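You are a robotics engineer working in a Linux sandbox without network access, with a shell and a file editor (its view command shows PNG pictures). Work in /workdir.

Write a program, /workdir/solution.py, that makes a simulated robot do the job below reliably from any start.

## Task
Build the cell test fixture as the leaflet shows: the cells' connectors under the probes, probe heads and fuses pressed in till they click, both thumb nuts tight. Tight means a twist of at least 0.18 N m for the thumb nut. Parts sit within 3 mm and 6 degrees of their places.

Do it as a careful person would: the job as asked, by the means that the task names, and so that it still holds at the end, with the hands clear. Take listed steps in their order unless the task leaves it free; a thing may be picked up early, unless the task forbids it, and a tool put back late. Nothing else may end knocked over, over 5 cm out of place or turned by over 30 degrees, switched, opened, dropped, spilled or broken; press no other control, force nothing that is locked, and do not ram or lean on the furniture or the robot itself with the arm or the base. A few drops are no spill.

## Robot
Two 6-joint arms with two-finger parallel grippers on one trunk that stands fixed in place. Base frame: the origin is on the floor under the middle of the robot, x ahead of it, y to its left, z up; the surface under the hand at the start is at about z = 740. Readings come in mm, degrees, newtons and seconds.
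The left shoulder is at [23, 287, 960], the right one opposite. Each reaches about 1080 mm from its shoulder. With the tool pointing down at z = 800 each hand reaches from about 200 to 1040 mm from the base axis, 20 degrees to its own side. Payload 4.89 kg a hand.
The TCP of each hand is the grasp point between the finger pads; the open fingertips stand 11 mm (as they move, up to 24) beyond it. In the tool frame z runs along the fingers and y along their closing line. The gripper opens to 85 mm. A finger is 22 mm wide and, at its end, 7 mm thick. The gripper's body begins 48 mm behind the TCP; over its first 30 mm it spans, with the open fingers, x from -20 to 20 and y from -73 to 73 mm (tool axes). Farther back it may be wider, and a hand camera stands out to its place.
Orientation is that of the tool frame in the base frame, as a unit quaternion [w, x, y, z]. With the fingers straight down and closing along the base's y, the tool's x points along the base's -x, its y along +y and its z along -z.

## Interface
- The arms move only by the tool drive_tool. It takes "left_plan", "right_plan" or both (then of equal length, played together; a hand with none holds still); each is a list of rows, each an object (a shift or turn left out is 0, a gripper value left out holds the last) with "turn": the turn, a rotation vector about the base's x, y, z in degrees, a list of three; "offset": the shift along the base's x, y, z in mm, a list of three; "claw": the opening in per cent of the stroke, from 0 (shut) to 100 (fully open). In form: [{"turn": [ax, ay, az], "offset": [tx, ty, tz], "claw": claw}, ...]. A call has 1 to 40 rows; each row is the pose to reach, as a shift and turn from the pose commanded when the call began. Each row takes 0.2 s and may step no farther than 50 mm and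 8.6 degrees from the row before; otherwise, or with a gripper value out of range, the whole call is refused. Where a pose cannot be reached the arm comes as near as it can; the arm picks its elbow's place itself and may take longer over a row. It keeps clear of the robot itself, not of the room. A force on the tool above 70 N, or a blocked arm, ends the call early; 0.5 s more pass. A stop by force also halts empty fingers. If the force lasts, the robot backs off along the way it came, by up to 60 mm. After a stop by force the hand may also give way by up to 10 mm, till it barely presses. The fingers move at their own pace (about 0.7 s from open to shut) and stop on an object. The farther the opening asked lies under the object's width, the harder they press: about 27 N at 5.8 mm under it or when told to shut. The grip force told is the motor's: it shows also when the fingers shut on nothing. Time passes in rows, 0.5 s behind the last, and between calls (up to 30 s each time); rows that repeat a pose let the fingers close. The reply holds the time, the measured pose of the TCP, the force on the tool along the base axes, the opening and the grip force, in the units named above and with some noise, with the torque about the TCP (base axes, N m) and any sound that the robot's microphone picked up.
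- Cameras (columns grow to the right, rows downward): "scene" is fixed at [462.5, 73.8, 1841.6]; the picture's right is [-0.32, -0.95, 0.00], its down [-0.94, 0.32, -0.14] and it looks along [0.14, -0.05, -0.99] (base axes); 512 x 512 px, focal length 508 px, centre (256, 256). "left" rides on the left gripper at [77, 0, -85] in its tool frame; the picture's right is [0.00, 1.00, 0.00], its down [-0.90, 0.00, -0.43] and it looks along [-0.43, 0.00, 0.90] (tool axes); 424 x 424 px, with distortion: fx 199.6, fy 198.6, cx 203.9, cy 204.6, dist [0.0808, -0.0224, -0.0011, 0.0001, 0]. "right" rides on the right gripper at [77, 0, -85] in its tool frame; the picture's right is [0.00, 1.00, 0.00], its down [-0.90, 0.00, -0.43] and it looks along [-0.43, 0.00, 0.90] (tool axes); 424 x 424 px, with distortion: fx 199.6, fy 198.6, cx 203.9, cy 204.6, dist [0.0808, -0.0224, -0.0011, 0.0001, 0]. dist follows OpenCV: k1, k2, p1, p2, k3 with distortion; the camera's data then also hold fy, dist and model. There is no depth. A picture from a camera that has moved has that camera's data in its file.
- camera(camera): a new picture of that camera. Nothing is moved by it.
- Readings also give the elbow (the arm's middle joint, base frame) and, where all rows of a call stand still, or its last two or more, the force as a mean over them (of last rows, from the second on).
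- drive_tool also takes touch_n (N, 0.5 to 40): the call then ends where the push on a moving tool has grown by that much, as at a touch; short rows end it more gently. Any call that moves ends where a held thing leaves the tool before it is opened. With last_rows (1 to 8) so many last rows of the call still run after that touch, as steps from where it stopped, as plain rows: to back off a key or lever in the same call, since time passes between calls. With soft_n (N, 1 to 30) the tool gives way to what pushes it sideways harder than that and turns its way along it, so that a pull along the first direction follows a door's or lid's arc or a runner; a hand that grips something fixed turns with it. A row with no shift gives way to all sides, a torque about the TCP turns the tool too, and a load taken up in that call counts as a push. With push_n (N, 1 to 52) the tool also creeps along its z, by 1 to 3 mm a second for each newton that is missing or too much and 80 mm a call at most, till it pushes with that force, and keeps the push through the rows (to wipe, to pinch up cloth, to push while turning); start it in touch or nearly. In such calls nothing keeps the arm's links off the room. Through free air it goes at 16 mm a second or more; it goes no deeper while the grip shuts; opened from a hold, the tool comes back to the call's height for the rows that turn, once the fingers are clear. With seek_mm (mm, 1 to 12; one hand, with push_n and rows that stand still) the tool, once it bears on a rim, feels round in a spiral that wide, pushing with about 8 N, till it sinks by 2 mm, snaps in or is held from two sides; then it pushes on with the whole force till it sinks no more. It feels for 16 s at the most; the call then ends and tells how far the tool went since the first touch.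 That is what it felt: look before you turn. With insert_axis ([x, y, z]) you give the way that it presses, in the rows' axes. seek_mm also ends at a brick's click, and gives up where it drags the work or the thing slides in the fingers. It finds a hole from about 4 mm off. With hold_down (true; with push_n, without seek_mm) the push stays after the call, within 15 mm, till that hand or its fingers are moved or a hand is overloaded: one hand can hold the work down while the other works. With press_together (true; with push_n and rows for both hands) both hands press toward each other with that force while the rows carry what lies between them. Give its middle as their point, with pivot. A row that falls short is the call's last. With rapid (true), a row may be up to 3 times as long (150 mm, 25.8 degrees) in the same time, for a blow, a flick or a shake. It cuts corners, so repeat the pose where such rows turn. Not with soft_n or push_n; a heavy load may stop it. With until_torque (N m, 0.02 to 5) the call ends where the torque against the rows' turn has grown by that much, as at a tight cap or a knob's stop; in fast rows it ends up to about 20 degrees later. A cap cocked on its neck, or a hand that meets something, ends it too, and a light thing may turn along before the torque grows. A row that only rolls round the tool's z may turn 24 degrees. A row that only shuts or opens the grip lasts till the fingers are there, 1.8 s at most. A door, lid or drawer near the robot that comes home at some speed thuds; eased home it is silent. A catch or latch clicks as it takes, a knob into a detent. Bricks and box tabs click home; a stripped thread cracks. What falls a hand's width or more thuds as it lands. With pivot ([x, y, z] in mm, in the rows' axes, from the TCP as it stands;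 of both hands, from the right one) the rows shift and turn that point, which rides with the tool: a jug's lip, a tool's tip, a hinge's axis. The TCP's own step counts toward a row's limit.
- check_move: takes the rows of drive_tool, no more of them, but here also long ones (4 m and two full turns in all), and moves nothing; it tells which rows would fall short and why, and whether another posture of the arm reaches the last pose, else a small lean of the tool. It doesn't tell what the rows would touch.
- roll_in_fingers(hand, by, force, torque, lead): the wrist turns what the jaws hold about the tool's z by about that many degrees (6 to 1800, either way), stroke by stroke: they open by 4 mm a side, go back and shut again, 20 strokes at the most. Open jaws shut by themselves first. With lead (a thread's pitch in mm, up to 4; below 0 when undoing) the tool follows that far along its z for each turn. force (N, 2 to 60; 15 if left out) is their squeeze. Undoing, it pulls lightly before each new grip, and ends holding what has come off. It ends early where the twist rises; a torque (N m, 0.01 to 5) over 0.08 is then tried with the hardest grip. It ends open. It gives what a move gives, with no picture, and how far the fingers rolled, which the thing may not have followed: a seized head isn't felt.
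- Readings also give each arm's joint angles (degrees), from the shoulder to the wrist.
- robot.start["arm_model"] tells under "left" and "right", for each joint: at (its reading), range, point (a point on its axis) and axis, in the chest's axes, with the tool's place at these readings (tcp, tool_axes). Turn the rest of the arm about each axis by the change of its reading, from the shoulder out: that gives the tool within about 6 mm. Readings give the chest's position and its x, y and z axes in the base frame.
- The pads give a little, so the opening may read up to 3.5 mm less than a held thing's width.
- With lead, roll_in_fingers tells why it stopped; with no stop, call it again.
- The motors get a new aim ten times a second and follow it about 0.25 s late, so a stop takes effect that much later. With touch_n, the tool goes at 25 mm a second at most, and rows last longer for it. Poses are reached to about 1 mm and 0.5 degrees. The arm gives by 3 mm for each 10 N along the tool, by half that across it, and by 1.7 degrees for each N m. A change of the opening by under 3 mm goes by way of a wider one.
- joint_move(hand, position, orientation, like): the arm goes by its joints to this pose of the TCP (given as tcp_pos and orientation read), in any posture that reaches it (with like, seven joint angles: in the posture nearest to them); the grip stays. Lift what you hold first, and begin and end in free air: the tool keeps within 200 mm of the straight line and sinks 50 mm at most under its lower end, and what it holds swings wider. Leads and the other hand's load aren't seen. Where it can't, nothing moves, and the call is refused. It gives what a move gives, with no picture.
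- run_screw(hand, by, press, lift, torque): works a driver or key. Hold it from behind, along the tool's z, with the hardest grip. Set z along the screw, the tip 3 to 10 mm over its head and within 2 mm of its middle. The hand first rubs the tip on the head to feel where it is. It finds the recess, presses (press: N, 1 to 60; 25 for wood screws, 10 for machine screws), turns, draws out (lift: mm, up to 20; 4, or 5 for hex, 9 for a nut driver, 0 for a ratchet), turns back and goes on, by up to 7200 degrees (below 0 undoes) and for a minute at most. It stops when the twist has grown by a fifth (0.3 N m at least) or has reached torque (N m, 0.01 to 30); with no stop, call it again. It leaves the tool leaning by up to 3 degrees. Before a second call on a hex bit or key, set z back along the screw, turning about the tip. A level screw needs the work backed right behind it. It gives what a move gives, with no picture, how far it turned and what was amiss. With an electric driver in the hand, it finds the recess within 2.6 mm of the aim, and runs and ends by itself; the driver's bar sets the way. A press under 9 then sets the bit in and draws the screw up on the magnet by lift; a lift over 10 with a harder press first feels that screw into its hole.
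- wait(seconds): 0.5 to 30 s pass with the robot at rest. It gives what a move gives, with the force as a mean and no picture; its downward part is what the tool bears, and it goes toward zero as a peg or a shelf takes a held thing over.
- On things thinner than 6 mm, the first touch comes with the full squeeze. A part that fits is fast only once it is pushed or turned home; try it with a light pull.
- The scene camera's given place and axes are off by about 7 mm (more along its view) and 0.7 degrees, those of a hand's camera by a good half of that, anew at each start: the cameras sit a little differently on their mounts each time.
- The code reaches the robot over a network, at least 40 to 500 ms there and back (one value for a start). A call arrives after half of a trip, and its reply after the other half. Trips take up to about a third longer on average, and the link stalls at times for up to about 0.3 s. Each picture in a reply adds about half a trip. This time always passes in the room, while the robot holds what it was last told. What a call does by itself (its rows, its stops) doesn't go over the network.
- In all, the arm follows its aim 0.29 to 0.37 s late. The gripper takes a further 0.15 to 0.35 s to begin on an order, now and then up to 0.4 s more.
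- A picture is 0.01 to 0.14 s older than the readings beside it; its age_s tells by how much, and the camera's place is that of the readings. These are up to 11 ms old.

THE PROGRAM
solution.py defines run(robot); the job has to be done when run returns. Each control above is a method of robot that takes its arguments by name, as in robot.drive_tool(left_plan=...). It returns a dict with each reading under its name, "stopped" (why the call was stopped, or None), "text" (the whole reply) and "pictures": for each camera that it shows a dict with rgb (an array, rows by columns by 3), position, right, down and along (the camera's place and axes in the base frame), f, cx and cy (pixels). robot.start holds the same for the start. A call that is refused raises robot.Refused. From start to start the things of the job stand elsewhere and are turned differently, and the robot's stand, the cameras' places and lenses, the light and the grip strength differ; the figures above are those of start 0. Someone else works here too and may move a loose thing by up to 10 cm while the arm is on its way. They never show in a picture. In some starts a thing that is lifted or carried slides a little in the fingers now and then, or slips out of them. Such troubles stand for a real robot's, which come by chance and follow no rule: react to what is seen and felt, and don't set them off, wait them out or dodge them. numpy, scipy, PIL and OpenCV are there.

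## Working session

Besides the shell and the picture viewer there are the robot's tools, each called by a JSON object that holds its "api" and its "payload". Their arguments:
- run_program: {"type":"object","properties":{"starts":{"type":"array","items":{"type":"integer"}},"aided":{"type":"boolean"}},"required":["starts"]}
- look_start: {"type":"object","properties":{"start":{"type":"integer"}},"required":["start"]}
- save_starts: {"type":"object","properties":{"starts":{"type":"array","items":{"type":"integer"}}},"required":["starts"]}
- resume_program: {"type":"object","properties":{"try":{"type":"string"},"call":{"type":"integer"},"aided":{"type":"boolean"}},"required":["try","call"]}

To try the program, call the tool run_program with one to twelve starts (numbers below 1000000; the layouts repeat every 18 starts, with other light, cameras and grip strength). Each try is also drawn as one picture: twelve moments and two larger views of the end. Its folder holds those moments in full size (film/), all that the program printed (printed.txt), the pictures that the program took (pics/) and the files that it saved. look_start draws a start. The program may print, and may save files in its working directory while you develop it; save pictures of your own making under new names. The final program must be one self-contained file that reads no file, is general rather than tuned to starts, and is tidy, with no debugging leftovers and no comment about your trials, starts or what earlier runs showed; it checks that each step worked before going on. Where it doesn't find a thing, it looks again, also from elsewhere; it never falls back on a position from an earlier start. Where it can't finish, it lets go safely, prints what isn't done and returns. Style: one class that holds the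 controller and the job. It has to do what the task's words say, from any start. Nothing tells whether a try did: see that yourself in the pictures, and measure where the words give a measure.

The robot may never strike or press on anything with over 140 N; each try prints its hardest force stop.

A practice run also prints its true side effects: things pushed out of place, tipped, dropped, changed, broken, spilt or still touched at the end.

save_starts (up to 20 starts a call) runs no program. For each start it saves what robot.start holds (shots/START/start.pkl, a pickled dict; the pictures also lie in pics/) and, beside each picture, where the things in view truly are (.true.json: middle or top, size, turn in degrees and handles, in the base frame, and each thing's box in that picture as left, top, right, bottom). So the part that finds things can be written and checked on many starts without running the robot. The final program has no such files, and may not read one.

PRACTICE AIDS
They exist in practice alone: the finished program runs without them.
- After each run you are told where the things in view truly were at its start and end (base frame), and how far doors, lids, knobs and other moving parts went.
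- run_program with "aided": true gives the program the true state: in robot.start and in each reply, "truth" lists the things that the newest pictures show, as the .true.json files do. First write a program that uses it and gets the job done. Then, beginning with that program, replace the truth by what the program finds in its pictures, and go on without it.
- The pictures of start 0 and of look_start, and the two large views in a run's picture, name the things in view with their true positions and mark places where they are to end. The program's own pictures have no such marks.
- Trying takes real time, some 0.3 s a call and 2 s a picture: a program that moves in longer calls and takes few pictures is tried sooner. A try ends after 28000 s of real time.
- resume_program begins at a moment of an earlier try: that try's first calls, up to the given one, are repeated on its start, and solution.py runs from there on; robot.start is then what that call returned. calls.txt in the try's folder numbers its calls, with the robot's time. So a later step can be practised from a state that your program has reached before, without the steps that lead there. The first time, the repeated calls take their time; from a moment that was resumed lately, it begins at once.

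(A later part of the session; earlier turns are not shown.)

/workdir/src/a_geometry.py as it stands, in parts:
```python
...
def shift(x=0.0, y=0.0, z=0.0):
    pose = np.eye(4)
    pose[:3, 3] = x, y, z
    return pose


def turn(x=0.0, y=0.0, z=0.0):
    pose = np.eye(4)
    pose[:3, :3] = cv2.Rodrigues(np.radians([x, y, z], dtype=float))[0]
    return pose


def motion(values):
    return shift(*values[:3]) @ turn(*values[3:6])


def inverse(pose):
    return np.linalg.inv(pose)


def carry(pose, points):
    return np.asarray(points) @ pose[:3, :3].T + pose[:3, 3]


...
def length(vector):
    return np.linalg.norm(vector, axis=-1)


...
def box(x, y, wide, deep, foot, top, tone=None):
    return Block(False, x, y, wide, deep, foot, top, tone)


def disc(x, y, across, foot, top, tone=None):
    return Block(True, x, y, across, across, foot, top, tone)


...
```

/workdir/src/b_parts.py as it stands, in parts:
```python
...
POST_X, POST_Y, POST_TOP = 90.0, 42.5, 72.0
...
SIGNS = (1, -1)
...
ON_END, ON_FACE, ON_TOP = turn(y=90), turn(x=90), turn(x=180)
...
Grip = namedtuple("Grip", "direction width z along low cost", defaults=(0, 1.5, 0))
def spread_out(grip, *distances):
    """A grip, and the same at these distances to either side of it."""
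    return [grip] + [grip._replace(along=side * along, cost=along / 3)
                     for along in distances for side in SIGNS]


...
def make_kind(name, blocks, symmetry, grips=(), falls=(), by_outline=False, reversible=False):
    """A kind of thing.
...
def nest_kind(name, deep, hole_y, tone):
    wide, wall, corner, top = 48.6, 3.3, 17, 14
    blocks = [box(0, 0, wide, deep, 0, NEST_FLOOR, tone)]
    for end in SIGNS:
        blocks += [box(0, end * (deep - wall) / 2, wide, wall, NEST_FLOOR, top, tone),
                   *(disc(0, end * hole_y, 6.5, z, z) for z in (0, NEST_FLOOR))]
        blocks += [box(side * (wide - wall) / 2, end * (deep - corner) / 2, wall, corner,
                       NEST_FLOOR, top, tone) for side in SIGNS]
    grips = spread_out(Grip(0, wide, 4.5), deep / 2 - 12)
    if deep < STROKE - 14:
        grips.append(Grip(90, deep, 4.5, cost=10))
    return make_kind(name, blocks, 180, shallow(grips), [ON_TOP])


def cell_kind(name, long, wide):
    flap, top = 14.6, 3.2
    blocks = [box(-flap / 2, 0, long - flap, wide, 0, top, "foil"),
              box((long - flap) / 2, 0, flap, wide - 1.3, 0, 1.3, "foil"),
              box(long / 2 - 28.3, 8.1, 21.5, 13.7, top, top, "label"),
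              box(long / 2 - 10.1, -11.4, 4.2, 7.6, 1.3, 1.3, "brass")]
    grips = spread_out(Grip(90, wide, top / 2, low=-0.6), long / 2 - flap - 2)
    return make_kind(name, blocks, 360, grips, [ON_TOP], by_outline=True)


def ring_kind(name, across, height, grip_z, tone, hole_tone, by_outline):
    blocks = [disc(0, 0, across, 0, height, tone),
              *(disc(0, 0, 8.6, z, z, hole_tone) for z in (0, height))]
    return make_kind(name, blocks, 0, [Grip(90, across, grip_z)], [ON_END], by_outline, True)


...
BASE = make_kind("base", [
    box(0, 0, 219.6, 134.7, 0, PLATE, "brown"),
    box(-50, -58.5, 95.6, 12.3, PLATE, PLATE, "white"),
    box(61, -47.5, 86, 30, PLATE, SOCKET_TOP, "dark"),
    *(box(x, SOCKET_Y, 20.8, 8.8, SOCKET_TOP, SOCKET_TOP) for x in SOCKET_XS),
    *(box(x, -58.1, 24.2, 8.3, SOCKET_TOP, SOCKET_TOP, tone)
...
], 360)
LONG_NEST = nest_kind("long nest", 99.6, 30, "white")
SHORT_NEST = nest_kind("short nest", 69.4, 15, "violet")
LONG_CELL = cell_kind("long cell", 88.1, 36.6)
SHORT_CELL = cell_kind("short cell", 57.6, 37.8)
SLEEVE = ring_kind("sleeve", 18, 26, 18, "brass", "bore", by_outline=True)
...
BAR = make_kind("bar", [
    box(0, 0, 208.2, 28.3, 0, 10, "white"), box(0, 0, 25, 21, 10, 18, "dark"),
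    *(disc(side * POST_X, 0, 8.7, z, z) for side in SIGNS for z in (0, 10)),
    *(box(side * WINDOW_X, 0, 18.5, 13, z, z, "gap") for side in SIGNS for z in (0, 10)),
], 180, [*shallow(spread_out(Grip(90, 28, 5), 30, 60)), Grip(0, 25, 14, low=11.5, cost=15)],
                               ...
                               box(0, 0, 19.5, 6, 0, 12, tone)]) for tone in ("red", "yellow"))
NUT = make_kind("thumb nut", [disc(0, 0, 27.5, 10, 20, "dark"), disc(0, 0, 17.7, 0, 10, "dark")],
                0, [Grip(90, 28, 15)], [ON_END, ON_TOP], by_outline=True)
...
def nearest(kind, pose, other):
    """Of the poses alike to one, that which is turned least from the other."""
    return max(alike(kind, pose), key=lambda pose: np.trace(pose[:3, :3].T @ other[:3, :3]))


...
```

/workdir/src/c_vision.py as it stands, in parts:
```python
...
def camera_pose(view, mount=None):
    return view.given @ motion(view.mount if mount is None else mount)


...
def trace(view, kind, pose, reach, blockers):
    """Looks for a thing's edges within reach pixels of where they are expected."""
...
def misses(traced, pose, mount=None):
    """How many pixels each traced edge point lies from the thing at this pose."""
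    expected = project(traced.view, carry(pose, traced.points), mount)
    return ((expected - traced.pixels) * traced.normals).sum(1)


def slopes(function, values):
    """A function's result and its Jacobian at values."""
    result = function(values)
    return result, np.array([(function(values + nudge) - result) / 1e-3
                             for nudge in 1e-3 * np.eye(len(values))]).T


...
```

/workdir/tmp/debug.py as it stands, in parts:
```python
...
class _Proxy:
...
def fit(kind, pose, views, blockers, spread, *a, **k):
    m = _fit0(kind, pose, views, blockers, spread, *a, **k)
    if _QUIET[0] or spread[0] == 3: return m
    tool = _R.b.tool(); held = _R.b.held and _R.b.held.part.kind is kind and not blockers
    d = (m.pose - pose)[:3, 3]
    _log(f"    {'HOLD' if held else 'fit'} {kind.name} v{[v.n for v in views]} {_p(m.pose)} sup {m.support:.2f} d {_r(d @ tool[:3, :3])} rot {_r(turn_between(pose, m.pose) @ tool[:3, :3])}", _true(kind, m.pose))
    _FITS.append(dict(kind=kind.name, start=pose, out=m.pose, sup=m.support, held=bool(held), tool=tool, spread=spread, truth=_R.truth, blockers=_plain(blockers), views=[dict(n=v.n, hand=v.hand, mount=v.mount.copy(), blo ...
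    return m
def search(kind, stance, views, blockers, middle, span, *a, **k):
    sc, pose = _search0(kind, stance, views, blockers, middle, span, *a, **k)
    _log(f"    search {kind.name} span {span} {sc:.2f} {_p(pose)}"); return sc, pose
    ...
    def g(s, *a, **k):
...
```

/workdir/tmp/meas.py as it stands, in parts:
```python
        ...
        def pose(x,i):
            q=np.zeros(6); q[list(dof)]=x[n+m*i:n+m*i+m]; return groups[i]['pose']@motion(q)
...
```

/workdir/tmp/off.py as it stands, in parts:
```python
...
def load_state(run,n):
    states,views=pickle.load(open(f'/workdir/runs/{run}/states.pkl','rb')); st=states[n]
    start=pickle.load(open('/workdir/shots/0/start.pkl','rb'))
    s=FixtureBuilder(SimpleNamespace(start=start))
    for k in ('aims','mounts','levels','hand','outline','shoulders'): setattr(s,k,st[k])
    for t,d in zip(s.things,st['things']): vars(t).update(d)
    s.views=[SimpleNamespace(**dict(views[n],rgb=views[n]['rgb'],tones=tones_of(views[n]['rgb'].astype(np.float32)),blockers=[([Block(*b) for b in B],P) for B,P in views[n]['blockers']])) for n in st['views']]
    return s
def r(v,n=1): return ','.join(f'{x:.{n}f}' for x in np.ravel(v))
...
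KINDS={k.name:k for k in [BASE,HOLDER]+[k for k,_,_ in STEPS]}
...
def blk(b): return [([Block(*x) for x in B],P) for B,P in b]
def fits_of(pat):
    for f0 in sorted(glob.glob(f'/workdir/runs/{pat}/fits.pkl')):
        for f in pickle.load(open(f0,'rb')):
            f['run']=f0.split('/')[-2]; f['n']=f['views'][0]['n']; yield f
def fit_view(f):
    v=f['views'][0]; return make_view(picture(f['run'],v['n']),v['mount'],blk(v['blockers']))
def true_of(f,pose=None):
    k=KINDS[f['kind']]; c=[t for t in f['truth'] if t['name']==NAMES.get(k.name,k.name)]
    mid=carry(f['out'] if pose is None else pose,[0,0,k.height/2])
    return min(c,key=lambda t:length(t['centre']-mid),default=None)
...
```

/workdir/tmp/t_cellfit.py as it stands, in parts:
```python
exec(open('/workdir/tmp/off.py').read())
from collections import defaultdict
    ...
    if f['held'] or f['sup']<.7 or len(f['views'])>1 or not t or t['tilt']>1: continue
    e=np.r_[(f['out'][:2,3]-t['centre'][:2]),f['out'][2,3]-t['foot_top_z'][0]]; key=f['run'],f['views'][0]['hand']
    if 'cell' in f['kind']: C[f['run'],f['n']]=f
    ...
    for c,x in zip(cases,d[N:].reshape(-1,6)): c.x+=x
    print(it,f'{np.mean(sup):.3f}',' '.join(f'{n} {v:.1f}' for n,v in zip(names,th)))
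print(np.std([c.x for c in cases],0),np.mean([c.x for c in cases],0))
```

```bash
cd /workdir; sed -i 's/np.tile(30\/sig\*\*2/np.tile(3\/sig**2/' tmp/t_cellfit.py; sed -i 's/^th=np.array(.*); th0/th=np.array([87.3,36.5,57.1,37.5,14.6,4.6,1.0,0.4,3.2,28.2,8.0,21.4,13.3,10.2,-11.3,4.3,7.4,4.5]); th0/' tmp/t_cellfit.py; python3 tmp/t_cellfit.py | tail -4
```

```text
6 0.959 longL 86.7 wideL 36.4 longS 56.8 wideS 37.3 flap 15.0 top 4.9 narrow 0.8 ffoot 0.5 ftop 3.1 lx 28.3 ly 8.0 lw 21.3 ld 13.2 cx 10.4 cy -11.2 cw 4.4 cd 7.3 cz 4.8
[3.47991223e-01 4.57700690e-01 5.53209492e-02 1.23865392e-05
 3.64811241e-05 1.84614897e-01] [ 3.94621608e-03 -8.43463615e-02 -1.08440430e-03  4.64963402e-07
 -1.07612410e-05  2.03554770e-02]
```

```bash
cd /workdir; python3 - <<'E'
import re
s=open('src/b_parts.py').read()
old=s[s.index('def cell_kind'):s.index('def ring_kind')]
new='''def cell_kind(name, long, wide):
    flap, top = 15.0, 4.9
    blocks = [box(-flap / 2, 0, long - flap, wide, 0, top, "foil"),
              box((long - flap) / 2, 0, flap, wide - 0.8, 0.5, 3.1, "foil"),
              box(long / 2 - 28.3, 8.0, 21.3, 13.2, top, top, "label"),
              box(long / 2 - 10.4, -11.2, 4.4, 7.3, top, top, "brass")]
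    grips = spread_out(Grip(90, wide + 0.6, 1.6, low=-0.6), long / 2 - flap - 2)
    return make_kind(name, blocks, 360, grips, [ON_TOP], by_outline=True)


'''
s=s.replace(old,new).replace('88.1, 36.6','86.7, 36.4').replace('57.6, 37.8','56.8, 37.3')
open('src/b_parts.py','w').write(s)
E
cat > tmp/t_modelfit.py <<'E'
exec(open('/workdir/tmp/off.py').read())
from collections import defaultdict
def nest(d,name):
    deep,hy=(d.dL,d.hL) if 'long' in name else (d.dS,d.hS); b=[box(0,0,d.wide,deep,0,d.floor)]
    for e in SIGNS:
        b+=[box(0,e*(deep-d.wall)/2,d.wide,d.wall,d.floor,d.top),*(disc(0,e*hy,d.hole,z,z) for z in (0,d.floor))]
        b+=[box(s*(d.wide-d.wall)/2,e*(deep-d.corner)/2,d.wall,d.corner,d.floor,d.top) for s in SIGNS]
    return b
M={'nest':(dict(dL=99.6,dS=69.4,hL=30,hS=15,wide=48.6,wall=3.3,corner=17,top=14,floor=9,hole=6.5),nest),
'bar':(dict(L=208.2,W=28.3,h=10,a=25,b=21,top=18,px=90,hole=8.7,wx=34,ww=18.5,wd=13),lambda d,n:[box(0,0,d.L,d.W,0,d.h),box(0,0,d.a,d.b,d.h,d.top),*(disc(s*d.px,0,d.hole,z,z) for s in SIGNS for z in (0,d.h)),*(box(s*d.wx,0,d.ww,d.wd,z,z) for s in SIGNS for z in (0,d.h))]),
'nut':(dict(D=27.5,d=17.7,m=10,top=20),lambda d,n:[disc(0,0,d.D,d.m,d.top),disc(0,0,d.d,0,d.m)]),
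'sleeve':(dict(D=18,h=26,hole=8.6),lambda d,n:[disc(0,0,d.D,0,d.h),*(disc(0,0,d.hole,z,z) for z in (0,d.h))]),
'bush':(dict(D=22,h=10,hole=8.6),lambda d,n:[disc(0,0,d.D,0,d.h),*(disc(0,0,d.hole,z,z) for z in (0,d.h))]),
'head':(dict(a=25.4,b=19,m=22,top=37.6,c=16,e=12),lambda d,n:[box(0,0,d.a,d.b,d.m,d.top),box(0,0,d.c,d.e,7,d.m),box(0,0,6,2,0,7)]),
'fuse':(dict(a=25.3,b=11.6,m=12,top=29.6,c=19.5,e=6),lambda d,n:[box(0,0,d.a,d.b,d.m,d.top),box(0,0,d.c,d.e,0,d.m)])}
def axes(f):
    cam=f['tool'][:3,0]*[1,1,0]; cam/=length(cam); return np.array([cam,np.cross([0,0,-1],cam),[0,0,1]])
FS=list(fits_of('015*')); bias=defaultdict(list)
for f in FS:
    t=true_of(f)
    if f['held'] or f['sup']<.7 or len(f['views'])>1 or not t or t['tilt']>1 or 'cell' in f['kind']: continue
    e=np.r_[(f['out'][:2,3]-t['centre'][:2]),0]
    if length(e)<4: bias[f['run'],f['views'][0]['hand']].append(axes(f)@e)
for key in sys.argv[1:]:
    init,fn=M[key]; names=list(init); th=np.array(list(init.values()),float); th0=th.copy(); C={}
    model=lambda th,name: SimpleNamespace(**{**vars(KINDS[name]),'blocks':fn(SimpleNamespace(**dict(zip(names,th))),name)})
    for f in FS:
        t=true_of(f)
        if key in f['kind'] and not f['held'] and f['sup']>.5 and len(f['views'])==1 and t and t['tilt']<1 and f['out'][2,2]>.99: C[f['run'],f['n']]=f
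    cases=[]
    for f in C.values():
        t=true_of(f); b=np.mean(bias[f['run'],f['views'][0]['hand']],0); k=KINDS[f['kind']]
        P=nearest(k,shift(*(np.r_[t['centre'][:2],t['foot_top_z'][0]]+b@axes(f)))@turn(z=t['yaw']),f['out'])
        if length((P-f['out'])[:3,3])<3.5: cases.append(SimpleNamespace(f=f,v=fit_view(f),P=P,x=np.zeros(6),bl=blk(f['blockers'])))
    sig=np.array([.5,.5,.25,.01,.01,.6]); print(key,len(cases),np.mean([c.f['sup'] for c in cases]).round(2),init,true_of(cases[0].f)['size'])
    for it,reach in enumerate((3,3,2,2,1.5,1.5,1.5)):
        N=len(th); H=np.diag(np.r_[np.full(N,1/1.0**2),np.tile(3/sig**2,len(cases))]); g=H@np.r_[th-th0,np.concatenate([c.x for c in cases])]; sup=[]
        for i,c in enumerate(cases):
            k=model(th,c.f['kind']); pose=c.P@motion(c.x); tr=trace(c.v,k,pose,reach,c.bl); ed=outline_edges if k.by_outline else face_edges
            eye=carry(inverse(pose),camera_pose(c.v)[:3,3]); step=max(1.0,2*length(eye)/c.v.focal[0]); pts=ed(k.blocks,eye,step)[0]
            idx=length(tr.points[:,None]-pts[None]).argmin(1); e=misses(tr,pose); J=np.zeros((len(e),N+6)); sup.append((np.abs(e)<.8).sum()/tr.sought)
            for j in range(N):
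                q=ed(model(th+1e-5*np.eye(N)[j],c.f['kind']).blocks,eye,step)[0]
                if q.shape==pts.shape: J[:,j]=(misses(SimpleNamespace(**{**vars(tr),'points':q[idx]}),pose)-e)/1e-5
            J[:,N:]=slopes(lambda x:misses(tr,c.P@motion(x)),c.x)[1]; J[np.abs(J)>20]=0
            w=tr.weights/(1+(4*e/reach)**2); u=np.r_[:N,N+6*i:N+6*i+6]; H[np.ix_(u,u)]+=J.T*w@J; g[u]+=J.T*w@e
        d=-np.linalg.solve(H,g); th+=d[:N]
        for c,x in zip(cases,d[N:].reshape(-1,6)): c.x+=x
    print(f'   {np.mean(sup):.3f}',' '.join(f'{n} {v:.1f}' for n,v in zip(names,th)),'sd',r(np.std([c.x for c in cases],0),2))
E
python3 tmp/t_modelfit.py nest bar nut & python3 tmp/t_modelfit.py sleeve bush head fuse > tmp/o2.txt; wait; cat tmp/o2.txt
```

```text
nest 35 0.89 {'dL': 99.6, 'dS': 69.4, 'hL': 30, 'hS': 15, 'wide': 48.6, 'wall': 3.3, 'corner': 17, 'top': 14, 'floor': 9, 'hole': 6.5} [48.0, 99.0, 14.0]
   0.835 dL 99.3 dS 69.4 hL 29.9 hS 15.0 wide 48.5 wall 3.2 corner 17.0 top 14.5 floor 9.3 hole 6.8 sd 0.44,0.52,0.09,0.00,0.00,0.34
bar 17 0.9 {'L': 208.2, 'W': 28.3, 'h': 10, 'a': 25, 'b': 21, 'top': 18, 'px': 90, 'hole': 8.7, 'wx': 34, 'ww': 18.5, 'wd': 13} [208.0, 28.0, 18.0]
   0.966 L 208.0 W 27.8 h 10.0 a 24.8 b 21.5 top 17.2 px 90.2 hole 9.4 wx 34.1 ww 18.8 wd 14.9 sd 0.60,0.44,0.07,0.00,0.00,0.33
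nut 26 0.84 {'D': 27.5, 'd': 17.7, 'm': 10, 'top': 20} [28.0, 28.0, 21.0]
   0.835 D 27.2 d 17.5 m 10.3 top 19.1 sd 0.14,0.23,0.02,0.00,0.00,0.00
sleeve 34 0.91 {'D': 18, 'h': 26, 'hole': 8.6} [18.0, 18.0, 26.0]
   0.866 D 17.8 h 26.5 hole 8.9 sd 0.19,0.32,0.03,0.00,0.00,0.00
bush 31 0.94 {'D': 22, 'h': 10, 'hole': 8.6} [22.0, 22.0, 10.0]
   0.938 D 22.1 h 10.6 hole 8.7 sd 0.23,0.29,0.04,0.00,0.00,0.00
head 22 0.88 {'a': 25.4, 'b': 19, 'm': 22, 'top': 37.6, 'c': 16, 'e': 12} [26.0, 20.0, 38.0]
   0.809 a 24.9 b 19.2 m 22.9 top 37.4 c 15.6 e 11.7 sd 0.10,0.25,0.01,0.00,0.00,0.02
fuse 20 0.92 {'a': 25.3, 'b': 11.6, 'm': 12, 'top': 29.6, 'c': 19.5, 'e': 6} [26.0, 12.0, 30.0]
   0.922 a 25.5 b 11.8 m 13.5 top 29.5 c 18.5 e 6.0 sd 0.10,0.27,0.01,0.00,0.00,0.04
```

```bash
cd /workdir; grep -ho 'heard: [a-z, ]*' runs/*/log.txt | sort | uniq -c; grep -h 'pop' runs/*/log.txt | cut -c1-200; python3 - <<'E'
import glob,re
from collections import defaultdict
D=defaultdict(list)
for f in sorted(glob.glob('/workdir/runs/01[2-5]*/log.txt'))+sorted(glob.glob('/workdir/runs/008*/log.txt')):
    part=None; seek=0; snap=''; n=0
    for l in open(f):
        if l.startswith('=='): part=l[3:l.index(' at')] if ' at' in l else l[3:].strip(); seek=0; snap=''; n=0
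        if 'seek_mm' in l: seek+=1
        if 'push_n' in l: n+=1
        if 'snap' in l: snap='s'+re.search(r"push_n': (\d+)",l).group(1) if 'push_n' in l else 's?'
        if l.startswith('  LEFT'): D[part].append(l.split()[1]+'k'*seek+snap)
for k,v in D.items(): print(k,' '.join(v))
E
```

```text
      1 heard: pop
     27 heard: snap
      2 heard: snap 
     13 heard: thud
  #314 l driv n2 claw33  -> 844.8,76.9,819.1 F -0.3,0.1,0.2 T 0.02,-0.05,-0.02 w 28.0 0.1 heard: pop
long nest -0.3 -0.5 -0.1 -0.2 0.0 0.6 -0.5k -0.2 -2.5 -0.8 -0.3 -0.3 -0.7
short nest 1.7 1.4 1.3 5.1kkkkkk 1.2k 0.6 1.6 1.7 1.5 1.4 1.2
long cell 1.0 1.0 0.8 0.7 -0.2 0.2 -0.0 0.1 0.3 0.6 0.8 1.3 0.6 0.5 1.4 0.6 0.0 0.6 0.9
short cell 0.4 0.8 1.0 0.4 0.3 0.1 1.3 0.7 0.6 0.4 0.6 0.8 0.6 0.4 0.7 0.3 0.5 0.9 -6.1 1.0 0.5 0.6 1.2 0.7 0.2 0.3 0.6 -3.0 0.1 0.2 -0.4 0.7
sleeve -0.0 0.7k 0.0 -0.2 0.5 -0.3 -0.2 -0.3 0.2 0.5 0.9k -0.4 -0.6 -0.1 0.1 -0.3 0.0 -0.0 0.2 -0.4
bar -0.1 0.7kk -1.1k 1.9 -2.4 1.6 -1.4k -2.0k -0.8k -0.9
probe head -0.8s5 0.4s5 0.7 -0.1 -0.8 0.9s5 0.6 -0.1s5 -1.6s5 -1.4kk -0.4s5 0.0s5 -0.3 -0.9ks24 -0.3s5 -0.4s5 -4.4s10 -2.8s10
bush -0.5 -0.3 0.7 -10.5 0.3 -37.2k 0.2 -4.8 -21.3 -22.6 0.5 -2.4k -0.9 1.9 0.3 0.8 1.0k -1.0 -1.3 -0.5 0.1 -1.4k -0.9 -0.6 0.2
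thumb nut -1.8 0.4 -0.9 -1.4 0.6 -2.1 2.9 -1.4 3.2 -3.8 -0.6 -1.1 0.6 1.7 -1.4 -2.1 -0.6 -0.9 -0.7 2.1 1.9
red fuse -0.2s16 -1.9 0.3 -0.2s16 -2.4 0.6 3.1ks9 -3.5ks10 1.0s16 -0.6s16 1.1s16 2.9ks9
yellow fuse -0.5s16 -0.1 0.2s16 -0.4 0.7 -0.1s16 -0.1 0.8s16 1.0s16 0.9s16 -4.3ks16 0.9s16
```

```bash
cd /workdir; python3 - <<'E'
s=open('src/b_parts.py').read()
s=s.replace('wide, wall, corner, top = 48.6, 3.3, 17, 14','wide, wall, corner, top = 48.5, 3.2, 17, 14.4').replace('end * hole_y, 6.5,','end * hole_y, 6.8,').replace('"long nest", 99.6','"long nest", 99.3')
s=s.replace('box(0, 0, 208.2, 28.3, 0, 10, "white"), box(0, 0, 25, 21, 10, 18, "dark")','box(0, 0, 208, 27.9, 0, 10, "white"), box(0, 0, 24.8, 21.5, 10, 17.4, "dark")').replace('side * POST_X, 0, 8.7, z, z','side * POST_X, 0, 9.4, z, z').replace('18.5, 13, z, z','18.8, 14.9, z, z')
s=s.replace('[disc(0, 0, 27.5, 10, 20, "dark"), disc(0, 0, 17.7, 0, 10, "dark")]','[disc(0, 0, 27.3, 10, 19.3, "dark"), disc(0, 0, 17.5, 0, 10, "dark")]')
open('src/b_parts.py','w').write(s)
E
cat > tmp/t_refit.py <<'E'
exec(open('/workdir/tmp/off.py').read())
from collections import defaultdict
def axes(f):
    cam=f['tool'][:3,0]*[1,1,0]; cam/=length(cam); return np.array([cam,np.cross([0,0,-1],cam),[0,0,1]])
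C={}
for f in fits_of(sys.argv[1]):
    t=true_of(f)
    if not f['held'] and f['sup']>.5 and len(f['views'])==1 and t and t['tilt']<1 and f['out'][2,2]>.99: C[f['run'],f['n'],f['kind']]=f
D=defaultdict(lambda: defaultdict(list)); B=defaultdict(list)
for f in C.values():
    k=KINDS[f['kind']]; t=true_of(f); v=fit_view(f); start=f['out'].copy(); start[2,3]=t['foot_top_z'][0]
    for depth in (1.0,0.1):
        m=fit(k,start,[v],blk(f['blockers']),[4,4,depth,0,0,8 if k.symmetry else 0])
        e=axes(f)@np.r_[m.pose[:2,3]-t['centre'][:2],m.pose[2,3]-t['foot_top_z'][0]]
        if length(e)<5: D[k.name][depth].append((f['run'],f['views'][0]['hand'],e,m.support)); 
        if k is BASE: B[f['run'],f['views'][0]['hand'],depth].append(e)
for name,d in D.items():
    print(f'{name:12}',end=' ')
    for depth,L in d.items():
        E=np.array([e-np.mean(B[a,b,depth],0)*[1,1,0] for a,b,e,s in L]); print(f'| d{depth} n{len(L)} mean {r(E.mean(0))} sd {r(E.std(0))} max {r(np.abs(E).max(0))} sup {np.mean([l[3] for l in L]):.2f}',end=' ')
    print()
E
python3 tmp/t_refit.py '015*'
```

```text
long nest    | d1.0 n19 mean 0.2,-0.2,-0.1 sd 1.0,1.0,0.3 max 2.9,3.0,0.5 sup 0.89 | d0.1 n19 mean 0.2,-0.2,-0.0 sd 1.1,1.0,0.0 max 3.0,3.1,0.1 sup 0.89 
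base         | d1.0 n150 mean -0.0,-0.0,0.2 sd 0.5,0.4,0.3 max 1.5,1.3,1.2 sup 0.94 | d0.1 n150 mean 0.0,-0.0,0.0 sd 0.5,0.4,0.1 max 1.7,1.4,0.2 sup 0.93 
short nest   | d1.0 n16 mean 0.4,0.4,0.7 sd 0.6,0.7,0.4 max 1.4,1.7,1.6 sup 0.90 | d0.1 n16 mean 0.1,0.3,0.0 sd 0.6,0.7,0.0 max 1.0,1.7,0.1 sup 0.85 
long cell    | d1.0 n23 mean 0.3,-0.0,-0.1 sd 1.0,0.7,0.3 max 4.2,2.0,0.6 sup 0.97 | d0.1 n23 mean 0.4,-0.0,-0.0 sd 0.9,0.7,0.0 max 4.1,2.0,0.0 sup 0.97 
short cell   | d1.0 n20 mean 0.0,0.0,0.1 sd 0.5,1.0,0.3 max 1.1,4.0,0.5 sup 0.96 | d0.1 n20 mean 0.0,0.1,0.0 sd 0.5,1.0,0.0 max 1.3,4.0,0.0 sup 0.97 
sleeve       | d1.0 n34 mean -0.4,0.1,0.0 sd 0.5,0.7,0.1 max 1.4,1.9,0.3 sup 0.91 | d0.1 n34 mean -0.4,0.1,0.0 sd 0.5,0.7,0.0 max 1.4,1.9,0.0 sup 0.91 
bar          | d1.0 n17 mean 0.3,0.2,-0.1 sd 1.2,0.7,0.2 max 2.6,1.3,0.5 sup 0.98 | d0.1 n17 mean 0.3,0.2,-0.0 sd 1.2,0.7,0.0 max 2.7,1.3,0.1 sup 0.98 
probe head   | d1.0 n22 mean -0.2,0.3,-0.1 sd 0.7,0.7,0.3 max 1.4,1.7,0.7 sup 0.88 | d0.1 n22 mean -0.1,0.3,-0.0 sd 0.7,0.8,0.0 max 1.4,2.0,0.0 sup 0.87 
bush         | d1.0 n31 mean -0.3,0.2,0.3 sd 0.5,0.7,0.1 max 1.3,1.6,0.7 sup 0.94 | d0.1 n31 mean -0.4,0.2,0.0 sd 0.4,0.7,0.0 max 1.5,1.8,0.0 sup 0.94 
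thumb nut    | d1.0 n26 mean -0.2,0.3,-0.2 sd 0.5,0.9,0.1 max 1.1,2.0,0.4 sup 0.93 | d0.1 n26 mean -0.0,0.3,-0.0 sd 0.5,1.0,0.0 max 1.1,2.2,0.0 sup 0.92 
red fuse     | d1.0 n10 mean -0.5,-0.2,-0.0 sd 0.6,0.5,0.2 max 1.1,0.9,0.3 sup 0.92 | d0.1 n10 mean -0.4,-0.2,-0.0 sd 0.5,0.6,0.0 max 0.9,1.0,0.0 sup 0.92 
yellow fuse  | d1.0 n10 mean -0.0,0.2,0.2 sd 0.2,0.5,0.1 max 0.4,0.9,0.4 sup 0.92 | d0.1 n10 mean -0.1,0.2,0.0 sd 0.2,0.5,0.0 max 0.4,0.8,0.0 sup 0.92 
```

```bash
cd /workdir; cat >> tmp/t_refit.py <<'E'
E
python3 - <<'E'
s=open('/workdir/tmp/t_refit.py').read()
s=s.replace("        if k is BASE:","        if depth==1 and 2.2<length(e)<8: print(f['run'],f['n'],k.name,f['views'][0]['hand'],'e',r(e),f'sup {m.support:.2f} n{m.count} cam dist',r(carry(inverse(f['tool']),m.pose[:3,3]),0),'at',r(m.pose[:2,3],0))\n        if k is BASE:")
open('/workdir/tmp/t_refit.py','w').write(s)
E
python3 tmp/t_refit.py '015*' | grep start
```

```text
015_start0 107 short nest left e 1.4,-0.9,1.6 sup 0.86 n312 cam dist 2,-0,50 at 633,322
015_start1 68 long nest left e -1.8,-2.0,-0.4 sup 0.89 n267 cam dist -35,-5,79 at 1049,387
015_start1 70 long nest left e -2.1,-1.2,-0.5 sup 0.93 n298 cam dist 8,-0,77 at 1048,387
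015_start1 119 base left e -2.1,0.8,0.2 sup 0.98 n339 cam dist -12,45,78 at 653,126
015_start1 193 base left e -1.9,1.0,0.5 sup 0.99 n335 cam dist -14,45,79 at 653,127
015_start1 195 base left e -2.1,1.0,0.5 sup 0.99 n276 cam dist -13,46,63 at 653,127
015_start1 451 thumb nut right e -1.8,1.5,0.1 sup 0.93 n72 cam dist 3,2,53 at 969,-298
015_start14 136 short cell left e -0.7,3.2,0.3 sup 0.80 n151 cam dist 0,0,60 at 893,284
015_start5 140 long cell left e 3.7,0.9,0.4 sup 0.88 n177 cam dist 2,2,75 at 545,-21
```

```bash
cd /workdir; cat > tmp/t_multi.py <<'E'
exec(open('/workdir/tmp/off.py').read())
import time
from collections import defaultdict
C={}
for f in fits_of(sys.argv[1]):
    t=true_of(f)
    if not f['held'] and f['sup']>.5 and len(f['views'])==1 and t and t['tilt']<1 and f['out'][2,2]>.99: C[f['run'],f['n'],f['kind']]=f
rng=np.random.default_rng(0); D=defaultdict(list); T=defaultdict(float)
for i,f in enumerate(C.values()):
    k=KINDS[f['kind']]
    if k is BASE and i%5 or i%2!=int(sys.argv[2]): continue
    t=true_of(f); v=fit_view(f); bl=blk(f['blockers']); sp=[4,4,1,0,0,8 if k.symmetry else 0]
    ref=fit(k,nearest(k,shift(*t['centre'][:2],t['foot_top_z'][0])@turn(z=t['yaw']),f['out']),[v],bl,sp)
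    for rep in range(2):
        a=rng.uniform(0,6.3); start=shift(*rng.uniform(2,6)*np.array([np.cos(a),np.sin(a)]))@ref.pose@turn(z=rng.normal()*2)
        t0=time.time(); one=fit(k,start,[v],bl,sp); T['one']+=time.time()-t0
        ms=[one]+[fit(k,one.pose@shift(*d),[v],bl,sp) for d in ((4,0),(-4,0),(0,4),(0,-4))]
        wide=fit(k,start,[v],bl,sp,(8,6,4,3,2,1.5))
        for name,m in (('one',one),('multi',max(ms,key=lambda m:m.support)),('wide',wide)):
            e=length((m.pose-ref.pose)[:3,3]); D[name].append((e,m.support))
            if name=='multi' and e>1.2: print(f['run'],f['n'],k.name,f'{e:.1f} {m.support:.2f} ref {ref.support:.2f}')
for n,L in D.items():
    L=np.array(L); print(n,len(L),'wrong',(L[:,0]>1.2).sum(),'wrong & accepted',((L[:,0]>1.2)&(L[:,1]>.75)).sum())
print(T['one']/len(L))
E
python3 tmp/t_multi.py '015*' 0 > tmp/o1.txt & python3 tmp/t_multi.py '015*' 1; wait; cat tmp/o1.txt
```

```text
015_start0 71 long nest 1.5 0.90 ref 0.92
015_start0 244 sleeve 4.9 0.43 ref 0.86
015_start0 251 bar 6.7 0.76 ref 0.98
015_start1 129 long nest 4.7 0.77 ref 0.92
015_start1 137 short nest 2.9 0.61 ref 0.92
015_start1 137 short nest 2.2 0.53 ref 0.92
015_start1 147 base 1.6 0.85 ref 0.65
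015_start1 296 sleeve 1.5 0.74 ref 0.79
015_start1 322 bar 3.6 0.35 ref 0.96
015_start14 79 base 1.4 0.50 ref 0.95
015_start14 86 long nest 1.2 0.87 ref 0.90
015_start14 138 short cell 3.3 0.71 ref 0.98
015_start14 193 sleeve 4.7 0.39 ref 0.93
015_start14 268 probe head 1.2 0.91 ref 0.88
015_start14 323 bush 6.9 0.36 ref 0.98
015_start5 93 short nest 3.3 0.69 ref 0.88
015_start5 142 long cell 1.2 0.56 ref 0.97
015_start5 147 long cell 3.9 0.75 ref 0.97
015_start5 312 probe head 1.3 0.94 ref 0.91
015_start5 379 bush 3.2 0.46 ref 0.76
015_start5 407 bush 6.6 0.42 ref 0.88
015_start8 71 long nest 5.1 0.64 ref 0.89
015_start8 101 base 5.7 0.22 ref 0.91
015_start8 136 long cell 3.6 0.75 ref 0.88
015_start8 142 short cell 3.0 0.76 ref 0.98
015_start8 151 base 1.7 0.47 ref 0.92
015_start8 151 base 2.0 0.46 ref 0.92
015_start8 282 probe head 3.0 0.66 ref 0.99
015_start8 314 base 7.8 0.58 ref 0.97
one 256 wrong 142 wrong & accepted 8
multi 256 wrong 29 wrong & accepted 9
wide 256 wrong 60 wrong & accepted 4
0.04393447004258633
015_start0 69 long nest 2.4 0.72 ref 0.89
015_start0 92 short nest 2.1 0.54 ref 0.92
015_start0 192 base 2.8 0.28 ref 0.88
015_start0 268 bar 2.1 0.90 ref 0.96
015_start1 156 short nest 2.3 0.58 ref 0.93
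015_start1 184 long cell 3.8 0.84 ref 1.00
015_start1 273 sleeve 4.7 0.61 ref 0.84
015_start1 320 bar 3.3 0.40 ref 0.98
015_start1 346 bar 3.5 0.81 ref 0.96
015_start1 444 bush 4.2 0.64 ref 0.90
015_start14 100 base 2.5 0.71 ref 0.95
015_start14 100 base 1.6 0.49 ref 0.95
015_start14 107 short nest 2.9 0.61 ref 0.93
015_start14 266 probe head 2.0 0.90 ref 0.78
015_start14 321 bush 7.3 0.32 ref 1.00
015_start5 145 long cell 4.6 0.89 ref 0.98
015_start5 286 bar 4.2 0.70 ref 0.96
015_start5 386 bush 7.4 0.48 ref 1.00
015_start8 69 long nest 1.3 0.86 ref 0.89
015_start8 107 short nest 3.0 0.65 ref 0.94
015_start8 291 base 2.5 0.45 ref 0.96
015_start8 326 bush 7.2 0.55 ref 1.00
one 252 wrong 142 wrong & accepted 10
multi 252 wrong 22 wrong & accepted 6
wide 252 wrong 50 wrong & accepted 2
0.04467133775589958
```

```bash
cd /workdir; python3 - <<'E'
s=open('tmp/t_multi.py').read()
a=s.index("        ms=[one]"); b=s.index("            e=length((m.pose")
s=s[:a]+'''        best=lambda ms: max(ms,key=lambda m:m.support)
        grid=best([fit(k,start@shift(x,y),[v],bl,sp) for x,y in product((0,-3.5,3.5),repeat=2)])
        again=best([grid,fit(k,grid.pose,[v],bl,sp)])
        wide=best([fit(k,start@shift(x,y),[v],bl,sp,(6,4,3,2,1.5)) for x,y in product((0,-3.5,3.5),repeat=2)])
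        for name,m in (('grid',grid),('again',again),('multi',wide)):
'''+s[b:]
open('tmp/t_multi.py','w').write(s)
E
python3 tmp/t_multi.py '015*' 0 > tmp/o1.txt & python3 tmp/t_multi.py '015*' 1; wait; cat tmp/o1.txt
```

```text
015_start1 322 bar 2.6 0.41 ref 0.96
015_start8 101 base 5.1 0.21 ref 0.91
015_start8 151 base 1.5 0.48 ref 0.92
grid 256 wrong 7 wrong & accepted 0
again 256 wrong 6 wrong & accepted 1
multi 256 wrong 3 wrong & accepted 0
0.04761599563062191
015_start0 86 long nest 1.7 0.92 ref 0.90
015_start0 192 base 2.3 0.30 ref 0.88
015_start0 440 red fuse 1.3 0.89 ref 0.82
015_start1 320 bar 2.7 0.41 ref 0.98
015_start14 266 probe head 1.3 0.88 ref 0.78
015_start8 107 short nest 3.1 0.74 ref 0.94
015_start8 291 base 2.7 0.34 ref 0.96
grid 252 wrong 6 wrong & accepted 1
again 252 wrong 7 wrong & accepted 2
multi 252 wrong 7 wrong & accepted 3
0.04596623352595738
```

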